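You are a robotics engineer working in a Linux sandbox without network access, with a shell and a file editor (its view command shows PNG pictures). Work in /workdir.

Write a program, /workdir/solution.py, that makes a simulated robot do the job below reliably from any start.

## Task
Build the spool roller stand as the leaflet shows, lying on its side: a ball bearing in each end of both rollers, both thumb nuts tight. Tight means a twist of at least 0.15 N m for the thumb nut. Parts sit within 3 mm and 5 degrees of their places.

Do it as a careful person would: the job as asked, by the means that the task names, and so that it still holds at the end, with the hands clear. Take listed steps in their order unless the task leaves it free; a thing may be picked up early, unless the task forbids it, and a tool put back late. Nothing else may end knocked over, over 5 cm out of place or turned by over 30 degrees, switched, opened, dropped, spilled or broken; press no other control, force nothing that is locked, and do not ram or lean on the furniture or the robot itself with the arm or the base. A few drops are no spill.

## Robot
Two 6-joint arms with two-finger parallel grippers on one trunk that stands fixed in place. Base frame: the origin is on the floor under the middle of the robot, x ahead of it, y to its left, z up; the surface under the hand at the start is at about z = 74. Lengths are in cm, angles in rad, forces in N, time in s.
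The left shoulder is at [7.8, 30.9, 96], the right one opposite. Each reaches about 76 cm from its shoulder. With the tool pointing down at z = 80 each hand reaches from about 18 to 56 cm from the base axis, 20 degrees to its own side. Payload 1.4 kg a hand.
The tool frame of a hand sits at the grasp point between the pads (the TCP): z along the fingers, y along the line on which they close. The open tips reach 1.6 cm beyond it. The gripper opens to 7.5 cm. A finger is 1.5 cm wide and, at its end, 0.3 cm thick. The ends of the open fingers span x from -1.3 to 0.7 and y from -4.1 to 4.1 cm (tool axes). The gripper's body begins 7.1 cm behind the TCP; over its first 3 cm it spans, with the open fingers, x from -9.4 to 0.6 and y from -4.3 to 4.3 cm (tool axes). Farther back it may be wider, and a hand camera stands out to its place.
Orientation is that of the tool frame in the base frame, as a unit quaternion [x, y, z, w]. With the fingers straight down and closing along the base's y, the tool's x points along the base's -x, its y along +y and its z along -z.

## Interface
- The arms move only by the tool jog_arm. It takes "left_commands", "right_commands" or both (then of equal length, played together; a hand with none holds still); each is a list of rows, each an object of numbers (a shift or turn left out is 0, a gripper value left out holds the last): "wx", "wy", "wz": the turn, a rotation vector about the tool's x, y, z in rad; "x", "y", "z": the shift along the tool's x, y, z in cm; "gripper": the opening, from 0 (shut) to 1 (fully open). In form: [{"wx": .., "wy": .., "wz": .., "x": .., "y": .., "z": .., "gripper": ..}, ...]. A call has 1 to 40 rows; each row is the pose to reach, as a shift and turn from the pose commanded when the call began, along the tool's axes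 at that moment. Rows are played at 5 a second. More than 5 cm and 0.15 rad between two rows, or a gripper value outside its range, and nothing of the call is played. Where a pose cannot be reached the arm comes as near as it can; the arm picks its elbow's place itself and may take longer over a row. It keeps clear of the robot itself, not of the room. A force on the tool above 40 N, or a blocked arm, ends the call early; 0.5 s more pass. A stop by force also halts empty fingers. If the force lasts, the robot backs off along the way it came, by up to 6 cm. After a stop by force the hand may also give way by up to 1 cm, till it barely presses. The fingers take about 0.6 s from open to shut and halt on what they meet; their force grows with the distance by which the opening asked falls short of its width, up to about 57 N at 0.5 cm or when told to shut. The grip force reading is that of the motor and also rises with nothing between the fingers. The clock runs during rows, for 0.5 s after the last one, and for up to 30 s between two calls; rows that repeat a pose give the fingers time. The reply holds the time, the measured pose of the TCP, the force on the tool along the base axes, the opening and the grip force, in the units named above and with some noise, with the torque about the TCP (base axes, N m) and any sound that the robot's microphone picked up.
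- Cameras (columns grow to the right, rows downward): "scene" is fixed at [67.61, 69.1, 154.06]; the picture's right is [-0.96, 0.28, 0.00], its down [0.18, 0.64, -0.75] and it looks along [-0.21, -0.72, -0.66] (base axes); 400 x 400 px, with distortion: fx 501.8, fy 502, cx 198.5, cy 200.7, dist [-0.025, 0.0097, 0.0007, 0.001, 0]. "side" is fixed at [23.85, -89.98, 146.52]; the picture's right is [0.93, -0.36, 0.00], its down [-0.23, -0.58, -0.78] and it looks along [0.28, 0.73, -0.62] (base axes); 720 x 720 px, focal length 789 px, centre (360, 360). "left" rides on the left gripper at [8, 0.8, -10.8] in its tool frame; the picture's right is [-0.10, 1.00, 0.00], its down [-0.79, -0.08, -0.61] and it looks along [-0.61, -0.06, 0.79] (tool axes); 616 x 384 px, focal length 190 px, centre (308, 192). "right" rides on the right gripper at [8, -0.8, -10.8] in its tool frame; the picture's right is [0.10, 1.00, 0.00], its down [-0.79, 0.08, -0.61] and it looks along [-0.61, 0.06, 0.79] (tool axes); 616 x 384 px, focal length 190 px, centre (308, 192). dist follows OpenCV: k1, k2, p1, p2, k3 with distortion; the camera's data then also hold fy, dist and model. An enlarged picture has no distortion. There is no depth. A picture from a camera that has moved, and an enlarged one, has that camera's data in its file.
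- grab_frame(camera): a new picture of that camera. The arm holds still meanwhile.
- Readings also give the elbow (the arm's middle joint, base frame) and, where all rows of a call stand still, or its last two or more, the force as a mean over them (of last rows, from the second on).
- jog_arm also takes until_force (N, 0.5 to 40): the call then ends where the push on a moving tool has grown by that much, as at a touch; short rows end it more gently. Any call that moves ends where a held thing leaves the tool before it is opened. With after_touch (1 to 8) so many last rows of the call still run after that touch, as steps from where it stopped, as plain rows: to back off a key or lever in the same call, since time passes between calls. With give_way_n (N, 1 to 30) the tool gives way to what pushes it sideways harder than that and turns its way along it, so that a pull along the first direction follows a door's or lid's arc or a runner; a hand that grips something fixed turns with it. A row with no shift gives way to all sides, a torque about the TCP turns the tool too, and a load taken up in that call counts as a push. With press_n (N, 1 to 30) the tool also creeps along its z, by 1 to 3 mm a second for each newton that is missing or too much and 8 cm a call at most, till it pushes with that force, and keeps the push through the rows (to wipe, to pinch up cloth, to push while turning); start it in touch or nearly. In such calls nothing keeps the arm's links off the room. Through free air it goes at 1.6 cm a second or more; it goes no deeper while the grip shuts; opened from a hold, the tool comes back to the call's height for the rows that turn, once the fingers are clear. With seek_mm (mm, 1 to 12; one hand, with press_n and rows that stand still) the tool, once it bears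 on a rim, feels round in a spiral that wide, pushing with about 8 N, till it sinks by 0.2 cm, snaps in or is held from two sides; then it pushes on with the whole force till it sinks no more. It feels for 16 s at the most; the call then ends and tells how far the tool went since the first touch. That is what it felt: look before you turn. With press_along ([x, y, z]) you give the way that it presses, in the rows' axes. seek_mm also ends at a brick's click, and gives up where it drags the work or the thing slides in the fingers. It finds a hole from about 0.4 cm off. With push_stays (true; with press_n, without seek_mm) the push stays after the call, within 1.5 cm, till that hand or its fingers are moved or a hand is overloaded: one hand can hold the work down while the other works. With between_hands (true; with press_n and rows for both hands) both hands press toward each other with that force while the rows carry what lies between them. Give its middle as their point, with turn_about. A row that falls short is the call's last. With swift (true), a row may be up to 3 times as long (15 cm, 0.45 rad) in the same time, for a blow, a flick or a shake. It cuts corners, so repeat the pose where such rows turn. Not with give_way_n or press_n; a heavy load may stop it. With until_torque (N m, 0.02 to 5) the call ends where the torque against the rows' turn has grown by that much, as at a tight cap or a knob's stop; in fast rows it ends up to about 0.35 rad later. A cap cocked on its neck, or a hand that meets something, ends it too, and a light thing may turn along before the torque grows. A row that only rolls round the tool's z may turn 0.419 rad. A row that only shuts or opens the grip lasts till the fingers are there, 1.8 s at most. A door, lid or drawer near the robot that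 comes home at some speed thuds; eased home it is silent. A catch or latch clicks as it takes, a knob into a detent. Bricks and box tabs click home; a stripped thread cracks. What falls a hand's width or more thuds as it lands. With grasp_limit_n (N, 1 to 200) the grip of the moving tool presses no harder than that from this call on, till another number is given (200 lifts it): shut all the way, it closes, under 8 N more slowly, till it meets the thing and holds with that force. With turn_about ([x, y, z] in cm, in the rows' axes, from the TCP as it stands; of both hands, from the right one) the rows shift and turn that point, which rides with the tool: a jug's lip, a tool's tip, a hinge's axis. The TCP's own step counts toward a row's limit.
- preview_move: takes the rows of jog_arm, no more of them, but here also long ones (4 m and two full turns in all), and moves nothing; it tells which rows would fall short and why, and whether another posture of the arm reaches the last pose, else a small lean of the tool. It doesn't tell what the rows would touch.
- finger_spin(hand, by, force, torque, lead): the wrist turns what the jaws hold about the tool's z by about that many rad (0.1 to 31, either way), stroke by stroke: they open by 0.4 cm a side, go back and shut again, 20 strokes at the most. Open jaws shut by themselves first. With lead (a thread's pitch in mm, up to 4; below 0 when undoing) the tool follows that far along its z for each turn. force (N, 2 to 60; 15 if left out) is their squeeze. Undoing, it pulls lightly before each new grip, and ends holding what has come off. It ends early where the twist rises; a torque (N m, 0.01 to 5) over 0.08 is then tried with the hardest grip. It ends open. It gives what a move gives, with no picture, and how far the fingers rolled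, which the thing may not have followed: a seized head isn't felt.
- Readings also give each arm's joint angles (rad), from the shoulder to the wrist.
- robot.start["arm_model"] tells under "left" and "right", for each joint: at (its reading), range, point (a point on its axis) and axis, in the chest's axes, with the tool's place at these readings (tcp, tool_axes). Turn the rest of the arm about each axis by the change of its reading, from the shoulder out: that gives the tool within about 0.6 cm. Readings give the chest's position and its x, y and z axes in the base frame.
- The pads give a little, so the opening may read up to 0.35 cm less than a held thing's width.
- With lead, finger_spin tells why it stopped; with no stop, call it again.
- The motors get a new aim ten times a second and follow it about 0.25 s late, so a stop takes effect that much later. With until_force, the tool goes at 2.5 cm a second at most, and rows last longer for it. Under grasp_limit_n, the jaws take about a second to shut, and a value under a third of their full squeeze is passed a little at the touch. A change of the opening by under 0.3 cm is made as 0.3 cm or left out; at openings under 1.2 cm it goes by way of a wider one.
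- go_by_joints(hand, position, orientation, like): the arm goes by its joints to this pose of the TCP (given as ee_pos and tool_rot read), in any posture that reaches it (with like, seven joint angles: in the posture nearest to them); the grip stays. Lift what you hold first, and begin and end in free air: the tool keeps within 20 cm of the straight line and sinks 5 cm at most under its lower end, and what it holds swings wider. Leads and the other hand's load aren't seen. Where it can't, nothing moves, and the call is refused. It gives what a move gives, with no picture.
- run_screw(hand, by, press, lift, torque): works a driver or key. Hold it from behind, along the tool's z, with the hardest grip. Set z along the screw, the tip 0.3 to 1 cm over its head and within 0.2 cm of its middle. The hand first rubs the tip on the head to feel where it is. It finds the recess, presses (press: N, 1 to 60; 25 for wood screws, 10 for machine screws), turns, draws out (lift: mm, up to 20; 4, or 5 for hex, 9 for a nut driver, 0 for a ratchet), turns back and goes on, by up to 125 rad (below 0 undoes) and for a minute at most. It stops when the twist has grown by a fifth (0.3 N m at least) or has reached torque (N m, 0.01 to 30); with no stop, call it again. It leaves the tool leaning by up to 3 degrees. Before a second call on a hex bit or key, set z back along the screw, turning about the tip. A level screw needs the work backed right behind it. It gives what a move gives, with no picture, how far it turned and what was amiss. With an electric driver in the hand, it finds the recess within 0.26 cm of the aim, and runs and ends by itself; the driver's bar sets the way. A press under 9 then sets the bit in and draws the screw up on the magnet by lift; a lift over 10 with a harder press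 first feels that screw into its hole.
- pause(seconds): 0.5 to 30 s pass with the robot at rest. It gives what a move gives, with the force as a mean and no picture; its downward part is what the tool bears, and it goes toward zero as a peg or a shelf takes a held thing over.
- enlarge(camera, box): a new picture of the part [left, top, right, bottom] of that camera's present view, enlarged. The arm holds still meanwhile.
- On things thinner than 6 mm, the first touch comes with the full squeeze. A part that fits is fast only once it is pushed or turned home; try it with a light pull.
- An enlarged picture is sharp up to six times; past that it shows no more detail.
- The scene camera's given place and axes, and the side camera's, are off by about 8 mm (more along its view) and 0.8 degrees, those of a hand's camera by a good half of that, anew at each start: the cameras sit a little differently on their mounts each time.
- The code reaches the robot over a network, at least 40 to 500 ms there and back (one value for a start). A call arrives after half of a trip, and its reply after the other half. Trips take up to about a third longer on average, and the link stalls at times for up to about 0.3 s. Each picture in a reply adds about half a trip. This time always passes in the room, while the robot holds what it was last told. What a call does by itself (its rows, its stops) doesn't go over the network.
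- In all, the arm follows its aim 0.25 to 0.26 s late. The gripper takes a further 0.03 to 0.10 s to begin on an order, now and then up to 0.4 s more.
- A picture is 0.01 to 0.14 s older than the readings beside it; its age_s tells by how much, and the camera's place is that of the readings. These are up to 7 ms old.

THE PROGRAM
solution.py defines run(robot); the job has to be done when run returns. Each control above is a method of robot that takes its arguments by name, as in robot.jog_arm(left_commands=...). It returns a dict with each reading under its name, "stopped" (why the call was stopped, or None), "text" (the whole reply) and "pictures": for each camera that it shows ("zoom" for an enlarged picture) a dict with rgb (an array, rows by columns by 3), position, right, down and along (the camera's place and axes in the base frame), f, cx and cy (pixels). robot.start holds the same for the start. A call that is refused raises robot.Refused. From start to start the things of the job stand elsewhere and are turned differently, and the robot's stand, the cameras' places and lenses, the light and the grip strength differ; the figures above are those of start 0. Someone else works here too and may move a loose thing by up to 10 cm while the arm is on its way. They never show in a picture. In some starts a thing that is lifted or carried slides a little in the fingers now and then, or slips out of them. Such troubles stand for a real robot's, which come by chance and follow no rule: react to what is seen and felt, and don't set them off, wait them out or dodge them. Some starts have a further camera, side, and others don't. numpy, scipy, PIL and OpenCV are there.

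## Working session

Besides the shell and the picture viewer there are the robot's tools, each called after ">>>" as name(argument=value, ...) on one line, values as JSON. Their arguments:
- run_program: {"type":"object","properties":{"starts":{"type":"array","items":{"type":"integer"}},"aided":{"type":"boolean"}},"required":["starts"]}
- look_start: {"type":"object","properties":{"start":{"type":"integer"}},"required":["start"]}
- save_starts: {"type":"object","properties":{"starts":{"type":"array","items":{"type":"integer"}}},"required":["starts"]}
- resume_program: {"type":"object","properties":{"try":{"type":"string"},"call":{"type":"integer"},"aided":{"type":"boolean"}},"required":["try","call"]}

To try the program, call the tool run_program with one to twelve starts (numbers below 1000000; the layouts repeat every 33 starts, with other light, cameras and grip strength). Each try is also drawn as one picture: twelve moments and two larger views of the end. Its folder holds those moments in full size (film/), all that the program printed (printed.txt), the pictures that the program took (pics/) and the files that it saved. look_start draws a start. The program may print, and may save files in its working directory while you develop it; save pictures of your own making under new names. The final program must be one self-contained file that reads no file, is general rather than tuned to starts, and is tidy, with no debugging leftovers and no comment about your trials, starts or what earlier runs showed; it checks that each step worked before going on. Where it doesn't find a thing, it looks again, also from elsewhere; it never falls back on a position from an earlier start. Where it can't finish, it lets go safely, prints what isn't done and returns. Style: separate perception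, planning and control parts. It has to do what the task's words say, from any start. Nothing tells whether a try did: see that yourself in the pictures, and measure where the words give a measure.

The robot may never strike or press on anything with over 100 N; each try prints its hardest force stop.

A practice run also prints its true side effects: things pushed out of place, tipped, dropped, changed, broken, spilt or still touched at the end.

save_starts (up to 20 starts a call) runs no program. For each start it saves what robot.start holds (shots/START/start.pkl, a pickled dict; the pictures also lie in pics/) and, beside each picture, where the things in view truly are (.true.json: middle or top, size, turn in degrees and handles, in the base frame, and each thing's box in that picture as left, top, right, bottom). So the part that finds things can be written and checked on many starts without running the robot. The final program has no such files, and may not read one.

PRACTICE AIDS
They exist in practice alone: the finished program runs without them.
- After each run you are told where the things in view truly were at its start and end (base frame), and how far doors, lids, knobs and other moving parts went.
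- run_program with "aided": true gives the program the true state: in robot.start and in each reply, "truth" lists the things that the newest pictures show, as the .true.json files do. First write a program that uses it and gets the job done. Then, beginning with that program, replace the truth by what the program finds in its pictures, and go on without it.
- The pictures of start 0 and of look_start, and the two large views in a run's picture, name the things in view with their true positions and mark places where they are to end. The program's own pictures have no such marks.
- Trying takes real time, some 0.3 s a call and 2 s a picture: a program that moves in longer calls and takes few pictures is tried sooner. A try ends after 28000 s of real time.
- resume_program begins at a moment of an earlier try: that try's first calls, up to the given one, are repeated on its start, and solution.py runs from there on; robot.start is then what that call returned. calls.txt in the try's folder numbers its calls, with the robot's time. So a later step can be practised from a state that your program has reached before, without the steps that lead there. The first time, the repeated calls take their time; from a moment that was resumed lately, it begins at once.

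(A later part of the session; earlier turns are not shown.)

```bash
cd /workdir && cat src/c_vision.py src/k_nuts.py
```

```text
# ======================================================================================
# Perception: pictures, and fitting a shape to the edges in them
# ======================================================================================

WOOD = np.array([1.0, 0.72, 0.39])
CHANNELS = {                      # weights on red, green and blue once the bench has the colour WOOD
    "orange": (1.0, -1.39, 0.0),
    "red": (1.0, -0.5, -0.5),
    "blue": (-0.8, 0.0, 0.8),
    "pale": (-0.39, 0.0, 1.0),
    "steel": (-0.39, 0.0, 1.0),
    "bright": (0.5, 0.4, 0.1),
    "dark": (0.5, 0.4, 0.1),
    "any": (0.4, 0.4, 0.3),       # edges in this channel may rise or fall
}
CHANNEL_INDEX = {name: i for i, name in enumerate(CHANNELS)}


def camera_pose(data):
    return pose(data["position"], nearest_rotation(np.column_stack([data["right"], data["down"], data["along"]])))


def colour_gains(rgb):
    """The factors that give the bench in this picture the colour WOOD."""
    colours = rgb.reshape(-1, 3) + 1.0
    redder, yellower = np.log(colours[:, 0] / colours[:, 1]), np.log(colours[:, 1] / colours[:, 2])
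    wooden = (redder > 0.05) & (redder < 0.55) & (yellower > 0.4) & (yellower < 0.95) & (colours[:, 0] > 60)
    return WOOD / np.median(colours[wooden] if wooden.any() else colours, axis=0)


class Picture:
    """A picture with its camera's pose and its colours scaled to those of the bench."""

    def __init__(self, data, gains):
        self.rgb = data["rgb"].astype(np.float32) * gains.astype(np.float32)
        self.pose = camera_pose(data)
        self.f = float(data["f"])
        self.centre = np.array([data["cx"], data["cy"]], float) - 0.5
        self.size = np.array(self.rgb.shape[1::-1])
        self.channels = self.rgb @ np.array(list(CHANNELS.values()), np.float32).T
        steel, dark = (self.channels[..., CHANNEL_INDEX[name]] for name in ("steel", "dark"))
        steel[:], dark[:] = steel.clip(None, 0.22), -np.sqrt(dark + 0.01)
        self.blockers = []
        self.known_gradients = {}

    def project(self, points):
        local = apply(inv(self.pose), points)
        return self.centre + self.f * local[..., :2] / np.maximum(local[..., 2:], 0.1)

    def ray(self, pixels):
        flat = (np.asarray(pixels, float) - self.centre) / self.f
        return unit(np.concatenate([flat, np.ones_like(flat[..., :1])], -1)) @ self.pose[:3, :3].T

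    def on_level(self, pixels, height):
        """Where the rays through these pixels meet a level plane."""
        rays = self.ray(pixels)
        reach = (height - self.pose[2, 3]) / np.minimum(rays[..., 2:], -1e-3)
        return self.pose[:3, 3] + rays * reach

    def holds(self, pixels, margin=2):
        return np.all((pixels >= margin) & (pixels <= self.size - 1 - margin), axis=-1)

    def sample(self, pixels, image=None):
        image = self.rgb if image is None else image
        grid = np.asarray(pixels, np.float32).reshape(len(pixels), -1, 2)
        values = cv2.remap(image, grid[..., 0], grid[..., 1], cv2.INTER_LINEAR, borderMode=cv2.BORDER_REPLICATE)
        return values.reshape(np.shape(pixels)[:-1] + image.shape[2:])

    def gradients(self, blur):
        """For each pixel and channel, the rise across an edge that is about blur pixels wide."""
        if blur not in self.known_gradients:
            smooth = cv2.GaussianBlur(self.channels, (0, 0), blur)
            self.known_gradients[blur] = np.stack(np.gradient(smooth, axis=(1, 0)), -1) * 2.5 * blur
        return self.known_gradients[blur]

    def sees(self, points, blockers=()):
        """Which of these points lie in the picture and behind none of the solids."""
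        eye = self.pose[:3, 3]
        seen = self.holds(self.project(points)) & ((points - eye) @ self.pose[:3, 2] > 1)
        for solid in itertools.chain(self.blockers, blockers):
            seen[seen] = ~solid.blocks(eye, points[seen])
        return seen


@dataclass
class Fit:
    pose: np.ndarray
    spread: np.ndarray            # covariance of the shift and turn, in the shape's axes
    matched: np.ndarray           # for each edge point in view, whether it lies on an edge
    weights: np.ndarray

    def good(self, share, count=20):
        """Whether enough edge points match, counted plainly or by their weights."""
        return self.matched.sum() >= count and max(self.matched.mean(), self.matched @ self.weights / self.weights.sum()) >= share


def edge_offsets(picture, pixels, normals, channels, reach):
    """Along each normal, the offset of the likeliest rising edge within reach, and whether there is one."""
    stride = max(0.5, reach.max() / 12)
    steps = np.arange(-reach.max() - 2, reach.max() + 2.01, stride)
    sideways = np.array([-1.5, 0.0, 1.5])[:, None] * np.stack([-normals[:, 1], normals[:, 0]], -1)[:, None]
    grid = pixels[:, None, None] + steps[:, None, None] * normals[:, None, None] + sideways[:, None]
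    profiles = np.zeros(grid.shape[:2], np.float32)
    for channel in np.unique(channels):
        rows = channels == channel
        profiles[rows] = picture.sample(grid[rows], picture.channels[..., channel]).mean(-1)
    blur = max(0.8 / stride, 0.8)
    taps = np.arange(-int(3 * blur + 0.5), int(3 * blur + 0.5) + 1)
    kernel = taps * np.exp(-0.5 * (taps / blur) ** 2)
    rise = cv2.filter2D(profiles, -1, (kernel / kernel[taps > 0].sum())[None].astype(np.float32),
                        borderType=cv2.BORDER_REPLICATE)
    rise = np.where((channels == CHANNEL_INDEX["any"])[:, None], np.abs(rise), rise)
    middle = rise[:, 1:-1]
    peaks = (middle > rise[:, :-2]) & (middle >= rise[:, 2:]) & (middle > 0.02)
    merit = np.where(peaks, np.sqrt(np.clip(middle, 0, 0.25)) * np.exp(-0.5 * (steps[1:-1] / reach[:, None]) ** 2), 0)
    best = merit.argmax(1) + 1
    rows = np.arange(len(best))
    before, at, after = rise[rows, best - 1], rise[rows, best], rise[rows, best + 1]
    offsets = steps[best] + stride * 0.5 * (before - after) / np.minimum(before - 2 * at + after, -1e-9)
    return offsets, merit.max(1) > 0


@dataclass
class Outline:
    """The edge points of a shape as a picture would show them."""
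    edges: Edges
    pixels: np.ndarray
    normals: np.ndarray
    slopes: np.ndarray            # pixels along the normal for each shift and turn of the shape
    scale: float                  # pixels per cm


def outline_in(picture, shape, where, blockers=()):
    to_camera = inv(picture.pose) @ where
    eye = inv(to_camera)[:3, 3]
    edges = shape.edges(eye)
    seen = picture.sees(apply(where, edges.points), blockers)
    for solid in shape.solids:
        seen[seen] = ~solid.blocks(eye, edges.points[seen])
    if seen.sum() < 3:
        return None
    edges = edges.subset(seen)
    local = apply(to_camera, edges.points)
    pixels = picture.centre + picture.f * local[:, :2] / local[:, 2:]
    slope = np.zeros((len(local), 2, 3))
    slope[:, 0, 0] = slope[:, 1, 1] = 1
    slope[:, :, 2] = -local[:, :2] / local[:, 2:]
    slope = (picture.f / local[:, 2])[:, None, None] * slope @ to_camera[:3, :3]
    along = unit(np.einsum("nij,nj->ni", slope, edges.tangents))
    normals = np.stack([-along[:, 1], along[:, 0]], -1)
    normals *= np.sign(np.einsum("ni,nij,nj->n", normals, slope, edges.rising) + 1e-12)[:, None]
    push = np.einsum("ni,nij->nj", normals, slope)
    slopes = np.hstack([push, np.cross(edges.points, push)])
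    return Outline(edges, pixels, normals, slopes, picture.f / np.median(local[:, 2]))


def measure_edges(shape, where, picture, reach_cm, blockers):
    """For the shape's edge points in view: offsets to the picture's edges, and how a step changes them."""
    outline = outline_in(picture, shape, where, blockers)
    if outline is None:
        return None
    reach = np.maximum(2.0, (reach_cm + outline.edges.play) * outline.scale + 2 * (outline.edges.play > 0))
    offsets, found = edge_offsets(picture, outline.pixels, outline.normals, outline.edges.channels, reach)
    found &= (outline.edges.channels != CHANNEL_INDEX["any"]) | (reach_cm < 0.1)
    return offsets, found, outline.slopes, outline.edges.weights, reach


def search_shape(shape, picture, guesses, radius, blockers=(), grain=0.12):
    """Slides each guess's outline over the picture by up to radius; gives the best pose and its score."""
    best = guesses[0], 0.0
    for guess in guesses:
        outline = outline_in(picture, shape, guess, blockers)
        if outline is None:
            continue
        stride = max(1.0, grain * outline.scale)
        gradients = picture.gradients(round(stride))
        span = np.arange(-int(radius * outline.scale / stride), int(radius * outline.scale / stride) + 1) * stride
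        shifts = np.stack(np.meshgrid(span, span), -1).reshape(-1, 2)
        shifts = shifts[np.hypot(*shifts.T) <= span[-1] + 1e-6]
        some = slice(None, None, 1 + len(outline.pixels) // 150)
        spots = np.clip(np.round(outline.pixels[some] + shifts[:, None]).astype(int), 0, picture.size - 1)
        local = gradients[spots[..., 1], spots[..., 0], outline.edges.channels[some]]
        across = np.einsum("snk,nk->sn", local, outline.normals[some])
        score = (np.clip(across / 0.08, 0, 1) * (across / (np.hypot(local[..., 0], local[..., 1]) + 1e-6)) ** 4).mean(1)
        score *= 1 - 0.1 * np.square(shifts).sum(1) / max(span[-1] ** 2, 1)
        if score.max() > best[1]:
            anchor = apply(guess, outline.edges.points.mean(0))
            moved = picture.on_level(picture.project(anchor) + shifts[score.argmax()], anchor[2])
            best = shifted(guess, moved - anchor), float(score.max())
    return best


def fit_shape(shape, pictures, guess, doubt, reach=0.6, blockers=(), start=None):
    """Moves a shape from a guessed pose onto the edges in the pictures.

    doubt is the covariance of the guess: three shifts and three turns in the shape's axes.
    reach is how far from its edges the search starts.
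    """
    stiffness = np.linalg.inv(doubt)
    where = guess if start is None else start
    result = Fit(where, doubt, np.zeros(0, bool), np.zeros(0))
    reaches = [r for r in reach * 0.6 ** np.arange(10) if r > 0.1] + [0.09, 0.07, 0.05]
    for reach_cm in [reach] + reaches:
        found = [measure_edges(shape, where, p, reach_cm, blockers) for p in pictures]
        found = [m for m in found if m is not None]
        if not found:
            return result
        offsets, valid, slopes, weights, limit = (np.concatenate(column) for column in zip(*found))
        drift = difference(guess, where)
        step = np.zeros(6)
        for share in (1.5, 1.0, 0.7, 0.5):
            width = np.maximum(limit * share, 1.2)
            misses = offsets - slopes @ step
            trust = weights * valid * np.clip(1 - (misses / width) ** 2, 0, 1) ** 2 / np.maximum(0.5 * width, 0.9) ** 2
            information = slopes.T @ (slopes * trust[:, None]) + stiffness
            step = np.linalg.solve(information, slopes.T @ (trust * offsets) - stiffness @ drift)
        where = stepped(where, step)
        close = valid & (np.abs(offsets - slopes @ step) < np.maximum(0.4 * limit, 1.0))
        result = Fit(where, np.linalg.inv(information), close, weights)
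    return result


def doubt_of(*deviations):
    return np.diag(np.square(np.hstack(deviations), dtype=float))


def find_shape(shape, pictures, guess, doubt, blockers=()):
    """Fits a shape from the guess and, if that may be far off and does not fit well, after a coarse search."""
    shift, turn = (np.sqrt(np.linalg.eigvalsh(doubt[k:k + 3, k:k + 3])[-1]) for k in (0, 3))
    radius = np.linalg.norm(shape.skin(), axis=1).max()
    plain = fit_shape(shape, pictures, guess, doubt, 0.3, blockers)
    if shift + turn * radius < 0.15 or plain.good(0.95):
        return plain
    steps = int(min(2.5 * np.sqrt(doubt[5, 5]), shape.symmetry / 2) / (4 * DEG))
    guesses = [guess @ pose(rotation=rot_z(k * 4 * DEG)) for k in range(-steps, steps + 1)]
    start, _ = search_shape(shape, pictures[0], guesses, np.clip(3 * shift, 0.5, 4.0), blockers)
    searched = fit_shape(shape, pictures, guess, doubt, np.clip(2 * turn * radius, 0.3, 0.8), blockers, start)
    return max(plain, searched, key=lambda fit: fit.matched.sum() - 0.4 * len(fit.matched))


def locate_camera(picture, nominal, opening):
    """The camera's true pose in the tool's axes, from the outline of the fingers."""
    fingers = FingerOutline(opening)
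    picture.pose, picture.blockers = nominal, []
    span = np.arange(-1.4, 1.41, 0.07)
    shifts = np.stack(np.meshgrid(span, span), -1).reshape(-1, 2)
    gradients = picture.gradients(2)[:, :, CHANNEL_INDEX["bright"]]
    best, start = 0.0, np.eye(4)
    for depth in np.arange(-2.0, 2.01, 0.25):
        guess = pose(nominal[:3, 2] * depth)
        outline = outline_in(picture, fingers, guess)
        spots = np.clip(np.round(outline.pixels + shifts[:, None] * outline.scale).astype(int), 0, picture.size - 1)
        score = np.clip((gradients[spots[..., 1], spots[..., 0]] * outline.normals).sum(-1) / 0.15, 0, 1).mean(1)
        if score.max() > best:
            best, start = score.max(), shifted(guess, nominal[:3, :2] @ shifts[score.argmax()])
    fit = fit_shape(fingers, [picture], np.eye(4), doubt_of([1.0] * 3, [0.003] * 3), 0.2, start=start)
    return inv(fit.pose) @ nominal if fit.good(0.75) else None


# ======================================================================================
# The job: the thumb nuts
# ======================================================================================

class Spinner:
    """Starts a thumb nut, runs it down and tightens it, stroke by stroke, while the other hand steadies the stand."""
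    OPENING = 2 * Nut.radius + 2.4
    NEARLY_HOME = 0.085           # a nut has to be this near its seat to count as tight
    SHORT_STROKE = 35 * DEG
    PRESS = 0.6                   # aiming so far below the nut makes its thread take
    TIGHT = 0.15                  # the twist, in N m, that the hands have to feel beyond that of a free nut

    def __init__(self, cell, fitter):
        self.cell, self.belief, self.planner, self.fitter = cell, cell.belief, cell.planner, fitter
        self.heights = dict.fromkeys(ENDS, Nut.start)      # of each nut on the stand, by its turns

    def axle(self, end, height):
        return apply(self.belief.stand.pose, (end * Plate.pitch, 0, height))

    def nut_pose(self, end):
        return pose((end * Plate.pitch, 0, self.heights[end]))

    def set_height(self, end, height):
        self.heights[end] = np.clip(height, Nut.seat, Nut.start)
        self.belief.stand.shape = self.belief.stand.shape.plus(NUT, self.nut_pose(end))

    def count_turn(self, end, angle):
        self.set_height(end, self.heights[end] - Nut.lead * angle / (2 * np.pi))

    def turn_to_go(self, end):
        return 2 * np.pi * (self.heights[end] - Nut.seat) / Nut.lead

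    def fasten(self, end):
        cell, stand = self.cell, self.belief.stand
        _, hold, sweep = self.planner.teamwork(stand.pose, end)
        if sweep is None:
            self.fitter.settled = None
            raise Trouble("the hands cannot work on the stand together")
        hand, helper = sweep.hand, OTHER[sweep.hand]
        seat = seated(NUT, end, Nut.seat, Nut.start - Nut.seat)
        self.fitter.seat = replace(seat, pose=shifted(seat.pose, UP * seat.release))
        self.fitter.put_aside(helper)
        if not self.belief.loads[hand] and not stand.shape.has(NUT, self.nut_pose(end)):
            self.fetch(hand, seat, stand.pose @ hold.tool)
        cell.park(hand)
        self.steady(helper, hold)
        if self.belief.loads[hand]:
            self.start(hand, end, seat)
        self.run_home(end, sweep)
        cell.withdraw(hand)
        cell.park(hand)
        cell.withdraw(helper)

    def fetch(self, hand, seat, partner):
        """Takes up a nut, at a tilt that leaves a long first stroke beside the other hand."""
        goal = seat.goal(self.belief.stand)
        holds = [replace(hold, cost=self.planner.sweep(hand, goal[:3, 3], [tilt_of(hold.tool)], partner)[0])
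                 for hold in HOLDS[NUT] if tilt_of(hold.tool) > -DEG]
        self.fitter.fetch(NUT, lambda nut: self.planner.transfer(nut, goal, seat.rises, holds, [hand]))

    def steady(self, hand, hold):
        """Takes the side plate by one end, and presses the stand lightly on the bench."""
        self.cell.reach_for(hand, self.belief.stand, hold, 3.5)
        if not self.cell.shut(hand, hold.width):
            raise Trouble("the fingers missed the stand")
        self.cell.rise(hand, -0.3)
        self.belief.arm_pushed(hand)
        self.belief.loosen(self.belief.stand, 0.2, 0.02)

    def start(self, hand, end, seat):
        """Puts the nut in the fingers on its axle, and gives it its first stroke."""
        cell, load, stand = self.cell, self.belief.loads[hand], self.belief.stand
        _, sweep = self.planner.sweep(hand, self.axle(end, Nut.start), [tilt_of(inv(load.pose))], cell.tool(OTHER[hand]))
        if sweep is None:
            raise Trouble("the thumb nut cannot be turned as it is held")
        turn = sweep.first - course_of(stand.pose @ inv(load.pose))
        seat = replace(seat, pose=seat.pose @ pose(rotation=rot_z(turn)))
        self.fitter.approach(hand, seat)
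        self.fitter.line_up(hand, seat)
        start = shifted(cell.tool(hand), UP * (seat.release - self.fitter.offset(hand, seat)[2]))
        cell.slide(hand, start, 0.2)
        self.heights[end] = Nut.start
        self.stroke(hand, end, start, apply(start, load.pose[:3, 3]), sweep.span)
        with contextlib.suppress(Missing):
            self.fitter.measure(hand, seat, 0.1)
            if self.fitter.miss(hand, seat) > 0.3:
                raise Trouble("the thumb nut has slid off its axle")
        self.belief.loads[hand] = None
        self.count_turn(end, sweep.span)

    def run_home(self, end, sweep):
        """Turns the nut till it has withstood two strokes in a row, or more if they were weak; the last ones are short."""
        free, firm = [], []
        for _ in range(int(self.turn_to_go(end) / sweep.span) + 20):
            angle = min(max(self.turn_to_go(end) - 10 * DEG, self.SHORT_STROKE), sweep.span)
            start, centre = self.wind_back(end, replace(sweep, first=sweep.last + angle))
            twist = self.stroke(sweep.hand, end, start, centre, angle)
            self.count_turn(end, angle)
            if self.heights[end] > Nut.seat + self.NEARLY_HOME:
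                if twist is None:
                    raise Trouble("the fingers have slipped off the thumb nut")
                free.append(twist)
            elif twist is None:
                firm += firm[-1:]
            else:
                excess = twist - np.median(free[-5:] or [0.05])
                firm = firm + [excess] if excess > self.TIGHT else []
            if len(firm) >= 2 and sum(firm) > 5 * self.TIGHT:
                return
        raise Trouble("the thumb nut does not get tight")

    def wind_back(self, end, sweep):
        """Opens the fingers and takes them round to where a stroke begins; gives the tool's pose and its pivot."""
        cell, hand, arm = self.cell, sweep.hand, self.cell.arms[sweep.hand]
        target = nut_tool(self.axle(end, self.heights[end]), sweep.first, sweep.tilt)
        if not arm.squeezing:
            cell.travel(hand, shifted(target, 2 * UP), self.OPENING)
        elif not arm.arrive(self.planner.way_back(hand, target, self.axle(end, 0)), [KEEP, self.OPENING], 0.6):
            raise Trouble(f"the {hand} arm was held up")
        self.look(hand, end)
        for _ in range(2):
            target = nut_tool(self.axle(end, self.heights[end]), sweep.first, sweep.tilt)
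            if norm(apply(target, FINGERTIPS) - apply(cell.tool(hand), FINGERTIPS)) > 0.22:
                cell.nudge(hand, target, gain=0.6)
        start, centre = cell.tool(hand), self.axle(end, self.heights[end] + 0.9)
        return start, centre + start[:3, 1] * ((start[:3, 3] - centre) @ start[:3, 1])

    def stroke(self, hand, end, start, centre, angle):
        """Closes the fingers on the nut, presses and turns it; gives the twist between the hands, unless they slip off."""
        arm, short = self.cell.arms[hand], self.heights[end] < Nut.seat + self.NEARLY_HOME / 2
        advance = Nut.lead * angle / (2 * np.pi)
        low = shifted(start, -UP * (0.1 if short else self.PRESS))
        path = np.vstack([self.planner.eased(hand, np.array([start] * 4 + [blend(start, low, 0.5), low])),
                          self.planner.arc(hand, low, centre, angle, 0.08 if short else 0.135, advance)])
        whole = arm.follow(path, arm.lag, [0] if arm.squeezing else [2 * Nut.radius + 0.2, 0])
        self.belief.arm_pushed(hand)
        if whole and self.cell.grips(hand, 2 * Nut.radius):
            return (arm.twist - float(arm.reply[OTHER[hand] + "_moment"][2])) / 2
        return None

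    def look(self, hand, end):
        """Finds the stand, and checks that the nut has kept up with its count; one well on its thread cannot have gone."""
        eye, stand, seat = self.cell.eyes[hand], self.belief.stand, self.nut_pose(end)
        self.belief.loosen(stand, 0.1, 0.015)
        picture = eye.close_up(stand)
        if not self.cell.finds(hand, stand, [picture]):
            return
        step = eye.part_on_stand(NUT, seat, picture)
        if step is not None and abs(step[2]) < 0.5:
            self.set_height(end, self.heights[end] + max(step[2] - 0.25, 0))
        elif self.heights[end] > Nut.start - 0.15:
            stand.shape = stand.shape.without(NUT, seat)
            self.belief.lose(NUT, stand.pose @ seat)
            raise Missing("the thumb nut does not show on its axle")
```

```bash
cd /workdir && cat dev/h.py dev/stub.py dev/build.py dev/drop.py dev/lg
```

```text
"""dev harness: overlays, logging, checkpoints, repl"""
import sys,os,time,pickle,traceback,glob,io,contextlib
import numpy as np, cv2
import sol as S
np.set_printoptions(precision=2,suppress=True,linewidth=200)
class Rob:
    def __init__(s,r): s.r=r; s.start=r.start; s.n=0; s.t=0; s.truth={}; s.last=None; s.note(r.start)
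    def note(s,rep):
        s.t=rep.get('t',s.t); s.last=rep
        if rep.get('truth'):
            s.tr=rep['truth']
            for t in s.tr:
                old=s.truth.setdefault(t['name'],[]); c=np.array(t['centre'])
                if t['foot_top_z'][0]<75.7 and not any(S.norm(c-o)<1.2 for o in old):
                    old.append(c)
                    if s.n: print(f"   NEW [{s.n}] {t['name']} {t['centre']} y{t['yaw']:.0f} t{t['tilt']}")
    def __getattr__(s,k):
        f=getattr(s.r,k)
        if k=='Refused' or not callable(f): return f
        def g(**kw):
            s.n+=1; rep=f(**kw); s.note(rep)
            odd=[l for l in rep['text'].split('\n') if l.strip() and not l.startswith(('stops so far','stopped in','left_','right_','chest','t:','left joints allow','right joints allow','truth'))]
            if k not in('enlarge','grab_frame') and (odd or G.get('text')): print(f'   [{s.n}] {k}:',' | '.join(odd) if not G.get('text') else rep['text'].replace('\n',' | '))
            if rep.get('stopped'): print(f'   [{s.n}] {k} STOPPED:',rep['stopped'])
            return rep
        return g
G=dict(rob=None,k=0,save=True)
def base(pic):
    return np.clip(pic.rgb*165,0,255).astype(np.uint8)[...,::-1].copy()
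def draw(im,pic,shape,where,blockers=(),col=None):
    m=S.measure_edges(shape,where,pic,0.05,blockers)
    if m is None: return im
    px=S.outline_in(pic,shape,where,blockers).pixels
    for o,f,p in zip(m[0],m[1],px):
        c=col or ((0,255,0) if f and abs(o)<max(1,.4*m[-1][0]) else (255,0,255))
        cv2.circle(im,tuple(int(v) for v in np.round(p)),1,c,-1)
    return im
def pack(P): return dict(rgb=np.clip(P.rgb*150+.5,0,255).astype(np.uint8),pose=P.pose,f=P.f,centre=P.centre,blockers=P.blockers)
def unpack(d):
    p=d['pose']; P=S.Picture(dict(rgb=d['rgb'],position=p[:3,3],right=p[:3,0],down=p[:3,1],along=p[:3,2],f=d['f'],cx=d['centre'][0]+.5,cy=d['centre'][1]+.5),np.ones(3)/150)
    P.blockers=d['blockers']; return P
def loadfit(path):
    shape,pics,guess,doubt,blockers,F=Un(open(path,'rb')).load()
    return shape,[unpack(d) for d in pics],guess,doubt,blockers,F
_find=S.find_shape
def find(shape,pics,guess,doubt,blockers=(),*a,**k):
    F=_find(shape,pics,guess,doubt,blockers,*a,**k)
    rob=G['rob']; G['k']+=1
    d=S.difference(guess,F.pose)
    if G.get('verbose',True): print(f"   fit {G['k']:3d} [{rob.n}] {shape.name[:10]:10s} {F.matched.sum():3d}/{len(F.matched):3d} at {F.pose[:3,3]} d {d[:3]} {d[3:]/S.DEG} sd {np.sqrt(np.diag(doubt))[:3]}")
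    if G.get('dump') and (G['dump']=='all' or not F.good(shape.evidence)):
        os.makedirs('f',exist_ok=True)
        with open(f"f/{G['k']:03d}.pkl",'wb') as f: Pk(f).dump((shape,[pack(P) for P in pics],guess,doubt,blockers,F))
    if G['save'] is True or (G['save']=='bad' and not F.good(0.7)):
        os.makedirs('f',exist_ok=True)
        for j,P in enumerate(pics):
            if P.f<200 and not G.get('wide'): continue
            cv2.imwrite(f"f/{G['k']:03d}{'_%d'%j if j else ''}_{shape.name.split()[0]}.jpg",draw(base(P),P,shape,F.pose,blockers))
    return F
S.find_shape=find
def wrap_robot(robot):
    G['rob']=Rob(robot); return G['rob']
class Pk(pickle.Pickler):
    def persistent_id(s,o):
        if isinstance(o,Rob): return 'rob'
        for k in ('PLATE','SIDE_PLATE','AXLE_PLATE','BEARING','ROLLER','BRACE','NUT'):
            if o is getattr(S,k): return k
class Un(pickle.Unpickler):
    def find_class(s,m,n):
        if n=='Refused': return G['rob'].Refused if G['rob'] else ZeroDivisionError
        return super().find_class(m,n)
    def persistent_load(s,k): return G['rob'] if k=='rob' else getattr(S,k)
def save(obj,name):
    with open(f'ck_{name}.pkl','wb') as f: Pk(f).dump((obj,G['rob'].n,G['k']))
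    print(f"== checkpoint {name} call {G['rob'].n} t={G['rob'].t} cpu={time.process_time():.0f}")
def load(path):
    obj,n,k=Un(open(path,'rb')).load()
    if G['rob'] is not None: G['rob'].n=n
    G['k']=k
    return obj
def report(b,truth=None,votes={}):
    for t in b.things:
        e=''
        if truth:
            c=[u for u in truth if t.shape.name in u['name']]
            if c:
                u=min(c,key=lambda u:np.hypot(*(np.array(u['centre'][:2])-t.place[:2]))); e=f"err {t.place[:2]-u['centre'][:2]} {S.wrap(S.heading(t.pose)/S.DEG-u['yaw'],180) if t.shape.symmetry else 0:.1f}"
        print(t.shape.name.ljust(12),t.place,'%.0f'%(S.heading(t.pose)/S.DEG),votes.get(t),e)
    for h in S.HANDS: print(h,(b.errors[h][:3]*1000).round(0).tolist(),b.errors[h][3:,:3].round(2).tolist(),(b.errors[h][3:,3:]*1000).round(0).tolist())
def repl(env,limit=900):
    t0=time.time()
    while time.time()-t0<limit:
        fs=sorted(glob.glob('/workdir/cmd/*.py'))
        if not fs: os.system('sleep 0.3'); continue
        code=open(fs[0]).read(); os.remove(fs[0]); out=io.StringIO()
        if code.strip()=='quit': return
        with contextlib.redirect_stdout(out):
            try: exec(code,env)
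            except BaseException: print(traceback.format_exc())
        open(fs[0][:-3]+'.tmp','w').write(out.getvalue()); os.rename(fs[0][:-3]+'.tmp',fs[0][:-3]+'.out'); t0=time.time()
def tr(names,tag=''):
    out=[]
    for t in G['rob'].tr:
        if any(n in t['name'] for n in names): out.append(f"{t['name'].split()[-1] if 'plate' not in t['name'] else t['name']} {t['centre']} y{t['yaw']:.0f} t{t['tilt']} z{t['foot_top_z']}")
    print('   TRUTH',tag,' | '.join(out))
def shot(name,cam='side',pts=None,r=9):
    """enlarged outside view"""
    rob=G['rob']; pics=rob.start['pictures'] if cam in rob.start.get('pictures',{}) else None
    os.makedirs('f',exist_ok=True); G['k']+=1
    d=G.setdefault('cam_'+cam,None) or rob.grab_frame(camera=cam)['pictures'][cam]; G['cam_'+cam]=d
    P=S.Picture(d,np.ones(3)); c=P.project(np.array(pts,float)); h=max(r*P.f/S.norm(P.pose[:3,3]-pts),P.size[0]/12)
    c=np.clip(c,h,P.size-h)
    im=rob.enlarge(camera=cam,box=[float(v) for v in np.r_[c-h,c+h]])['pictures']['zoom']['rgb']
    cv2.imwrite(f"f/{G['k']:03d}_{name}.jpg",im[...,::-1])
@contextlib.contextmanager
def logged():
    with open('log.txt','w',buffering=1) as f, contextlib.redirect_stdout(f):
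        try: yield
        except Exception: print(traceback.format_exc())
    print(open('log.txt').read()[-100:])
MM=np.array([10,10,10,57.3,57.3,57.3])
def patch(cls,name,after=None,before=None):
    f=getattr(cls,name)
    def g(self,*a,**k):
        if before: before(self,*a,**k)
        r=f(self,*a,**k)
        if after: after(self,r,*a,**k)
        return r
    setattr(cls,name,g)
def rd(cell,h): r=cell.arms[h].reply; return f"F{r[h+'_force']} w{r[h+'_width']}"
def instrument():
    F,C,N=S.Fitter,S.Cell,S.Spinner; n=lambda:f"[{G['rob'].n}]"
    patch(F,'pick',before=lambda s,h,t,hold:print(f"  pick {n()} {t.shape.name} {h} at {t.place} tilt {S.tilt_of(t.pose@hold.tool)/S.DEG:.0f} course {S.course_of(t.pose@hold.tool)/S.DEG:.0f} cost {hold.cost:.1f}"))
    patch(C,'reach_for',after=lambda s,r,h,t,hold,rise:print('   pick miss',S.difference(t.pose@hold.tool,s.tool(h))*MM,rd(s,h)))
    patch(F,'pick',after=lambda s,r,h,t,hold:print('   in hand',S.difference(S.inv(hold.tool),s.belief.loads[h].pose)*MM,rd(s.cell,h)))
    patch(F,'measure',after=lambda s,r,h,seat,*a:print('   offset',n(),s.offset(h,seat)*MM))
    patch(S.Plunge,'to',after=lambda s,r,b,step:print(f'   lowered {b:.2f} at {s.cell.tool(s.hand)[2,3]-s.zero[2,3]:.2f}',(s.cell.tool(s.hand)[:2,3]-s.zero[:2,3])*10,rd(s.cell,s.hand)))
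    patch(F,'aimed_anew',after=lambda s,r,h,seat:print('   REAIM',(r.pose-seat.pose)[:3,3]*10))
    def arr(s,r,path,*a,**k):
        lag=s.lead+path[-1]-s.joints
        if not r or np.abs(s.lag-s.USUAL_LAG).max()>.022: print('   LAG',n(),s.hand,r,k,(lag*1000).round(),(s.lag*1000).round())
    patch(S.Arm,'arrive',after=arr)
    patch(F,'set_down',before=lambda s,h,goal,*a:print('  set down',[(g[:2,3],round(S.heading(g)/S.DEG)) for g in goal[:1]]))
    patch(S.Eye,'part_on_stand',after=lambda s,r,shape,*a:print('   on stand',shape.name,None if r is None else r*MM))
    def stroke(s,r,h,end,start,centre,angle,*a):
        t=[t for t in getattr(G['rob'],'tr',[]) if 'nut' in t['name'] and t['centre'][2]>80]; t=min(t,key=lambda t:S.norm(t['centre']-s.axle(end,9)),default=None)
        print(f"   stroke {n()} {h} {angle/S.DEG:.0f} tilt {S.tilt_of(start)/S.DEG:.0f} twist {r if r is None else round(r,2)} ({s.cell.arms[h].twist:.2f}) w{s.cell.arms[h].width:.2f} counted {s.heights[end]:.2f}",t and (t['foot_top_z'],t['yaw']),s.belief.stand.place[:2],'%.0f'%(S.heading(s.belief.stand.pose)/S.DEG))
    patch(N,'stroke',after=stroke)
    def rec(s,regrasp):
        print('  RECOVER',n(),regrasp)
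        try: cv2.imwrite(f"f/{G['k']:03d}_trouble.jpg",G['rob'].grab_frame(camera='scene')['pictures']['scene']['rgb'][...,::-1])
        except Exception as e: print(e)
    patch(S.Job,'recover',before=rec)
    def tinit(s,*a): Exception.__init__(s,*a); print('  TROUBLE',n(),type(s).__name__,*a,'<',' '.join(f.name for f in traceback.extract_stack()[-2:-9:-1] if f.name!='g'))
    S.Trouble.__init__=tinit
    patch(S.Scout,'search',before=lambda s,shape:(print('  search',n(),shape.name,s.belief.last_seen[shape]),near_truth(shape.name.split()[-1])))
    patch(S.Scout,'settle',after=lambda s,r,t:s.surveyed and print('  found',t.shape.name,t.place))
    patch(C,'forget',before=lambda s,t:print('  forget',n(),t.shape.name,t.place))
    patch(S.Scout,'find_stand',after=lambda s,r:print('  stand at',n(),s.belief.stand.place,'%.0f'%(S.heading(s.belief.stand.pose)/S.DEG)))
def near_truth(name):
    rob=G['rob']
    print('   truth:',[(t['centre'],t['tilt']) for t in getattr(rob,'tr',[]) if name in t['name']])
def drive(robot,ck=None,last=99):
    with logged():
        os.makedirs('f',exist_ok=True); rob=wrap_robot(robot); instrument()
        job,first=load(ck) if ck else (S.Job(rob),0)
        for k,(name,step) in enumerate(job.steps()):
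            if not first<=k<=last: continue
            save((job,k),f'{k:02d}'); print('STEP',k,name)
            job.attempt(step)
            if k==0: report(job.belief,robot.start.get('truth'),job.scout.votes)
        job.clear_hands()
        save((job,last+1),'end'); print('DONE')
import sys; sys.path.insert(0,'/workdir/dev')
import h as H
def run(robot):
    H.G.update(save='bad',dump='bad')
    H.drive(robot)
import glob,sys
txt=''.join(open(f).read() for f in sorted(glob.glob('/workdir/src/*.py')))
open('/workdir/dev/sol.py','w').write(txt)
if len(sys.argv)>1: open('/workdir/solution.py','w').write(txt)
"""forced drops: landing statistics and recovery"""
import h as H, sol as S, numpy as np, traceback
NAME={S.BEARING:'bearing',S.NUT:'nut',S.ROLLER:'roller',S.BRACE:'brace',S.SIDE_PLATE:'side plate',S.AXLE_PLATE:'axle plate'}
_send=S.Arm.send
def send(self,commands,openings=S.KEEP):
    f=H.G.get('drop')
    if f is None or not self.belief.loads[self.hand] or len(commands)<12: return _send(self,commands,openings)
    H.G['drop']=None; k=int(f*(len(commands)-10))+1
    o=np.full(k+4,np.nan); o[k:]=self.belief.loads[self.hand].width+0.35
    _send(self,commands[:k+4],o); print(f'  DROP at row {k}/{len(commands)}',self.belief.tool(self.hand)[:3,3])
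    return _send(self,[self.command]*5,0)
S.Arm.send=send
def truth(rob,shape):
    out=[]
    for cam in ('scene','side'):
        if cam in rob.start['pictures']:
            rob.grab_frame(camera=cam); out+=[t for t in rob.tr if NAME[shape] in t['name'] and 'holder' not in t['name'] and not any(S.norm(np.subtract(t['centre'],u['centre']))<.5 for u in out)]
    return out
def run(robot,order):
  with H.logged():
    rob=H.wrap_robot(robot); H.instrument(); job=S.Job(rob); b,c,F=job.belief,job.cell,job.fitter
    rng=np.random.default_rng(int(robot.start['left_ee_pos'][0]*1000+robot.start['right_ee_pos'][2]*100))
    job.attempt(job.scout.survey); job.attempt(job.set_out)
    for n,shape in enumerate(order):
        H.save((job,n),f'{n:02d}'); print('STEP',n,shape.name)
        if not S.NEEDED[shape]: continue
        seat=[s for s in S.SEATS if s.shape is shape][rng.integers(2) if shape in (S.BEARING,S.ROLLER) else 0] if shape is not S.NUT else S.seated(S.NUT,-1,9.3,.75)
        plan=lambda t:c.planner.transfer(t,seat.goal(b.stand),seat.rises)
        try:
            def take():
                h=b.holder_of(type(shape)) or F.fetch(shape,plan); c.park(S.OTHER[h]); return h
            hand=job.attempt(take); old=b.all(shape); goal=F.best_goal(hand,shape,[seat.goal(b.stand)],seat.rises)
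            H.G['drop']=rng.uniform()
            try: c.travel(hand,S.shifted(goal,S.UP*(seat.entry-seat.release+1.5))@S.inv(b.loads[hand].pose))
            except S.Trouble: pass
            job.with_both_hands(c.withdraw,c.park)
            T=[t for t in truth(rob,shape) if all(S.norm(o.place[:2]-t['centre'][:2])>2.2 for o in old)]
            print('  LANDED',shape.name,[(t['centre'],t['tilt'],t['foot_top_z']) for t in T],'stand',b.stand.place[:2])
            if T:
                try: H.shot(f'landed{n}','scene',T[0]['centre'],8)
                except Exception as e: print(e)
            H.save((job,n),f'{n:02d}b')
            try: job.recover(False)
            except S.Trouble as e: print('  RESULT not found',e); S.NEEDED[shape]-=1; continue
            new=[t for t in b.all(shape) if t not in old]
            if any(isinstance(t.shape,S.Fallen) for t in new) or not all(plan(t)[1] for t in new) or any(t.place[2]>74.3 for t in new):
                all_=b.all; b.all=lambda s:[t for t in all_(s) if t not in old]
                try:
                    h=job.attempt(lambda:b.holder_of(type(shape)) or F.fetch(shape,plan)); print('  RESULT taken', [(t['centre'],t['tilt']) for t in truth(rob,shape) if t['foot_top_z'][0]>76])
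                    F.put_aside(h)
                except S.Trouble as e: print('  RESULT not taken',e)
                finally: del b.all
            else: print('  RESULT found',[t.place for t in new])
        except (S.Trouble,robot.Refused) as e:
            print('  RESULT other',e); job.with_both_hands(c.withdraw,c.park)
    job.clear_hands(); print('DONE')
#!/bin/bash
# lg run start [from-step] [to-step] [f]
f=/workdir/runs/$(printf %03d $1)_start$2/log.txt
awk -v a=${3:-0} -v b=${4:-99} '/^STEP/{s=$2} s>=a&&s<=b' $f | { if [ -z "$5" ]; then grep -v "^   fit"; else cat; fi; } | grep -vE "^(== check|  File|    [~^a-z]|Traceback|During|$)" | grep -vE "jog_arm: stops so far: [0-9]+, the hardest at [0-9]+ N( \| stopped.*)?$" | sed -E 's/\[ +/[/g; s/ +\]/]/g; s/([^ ]) +/\1 /g' | cut -c 1-${W:-170}
```

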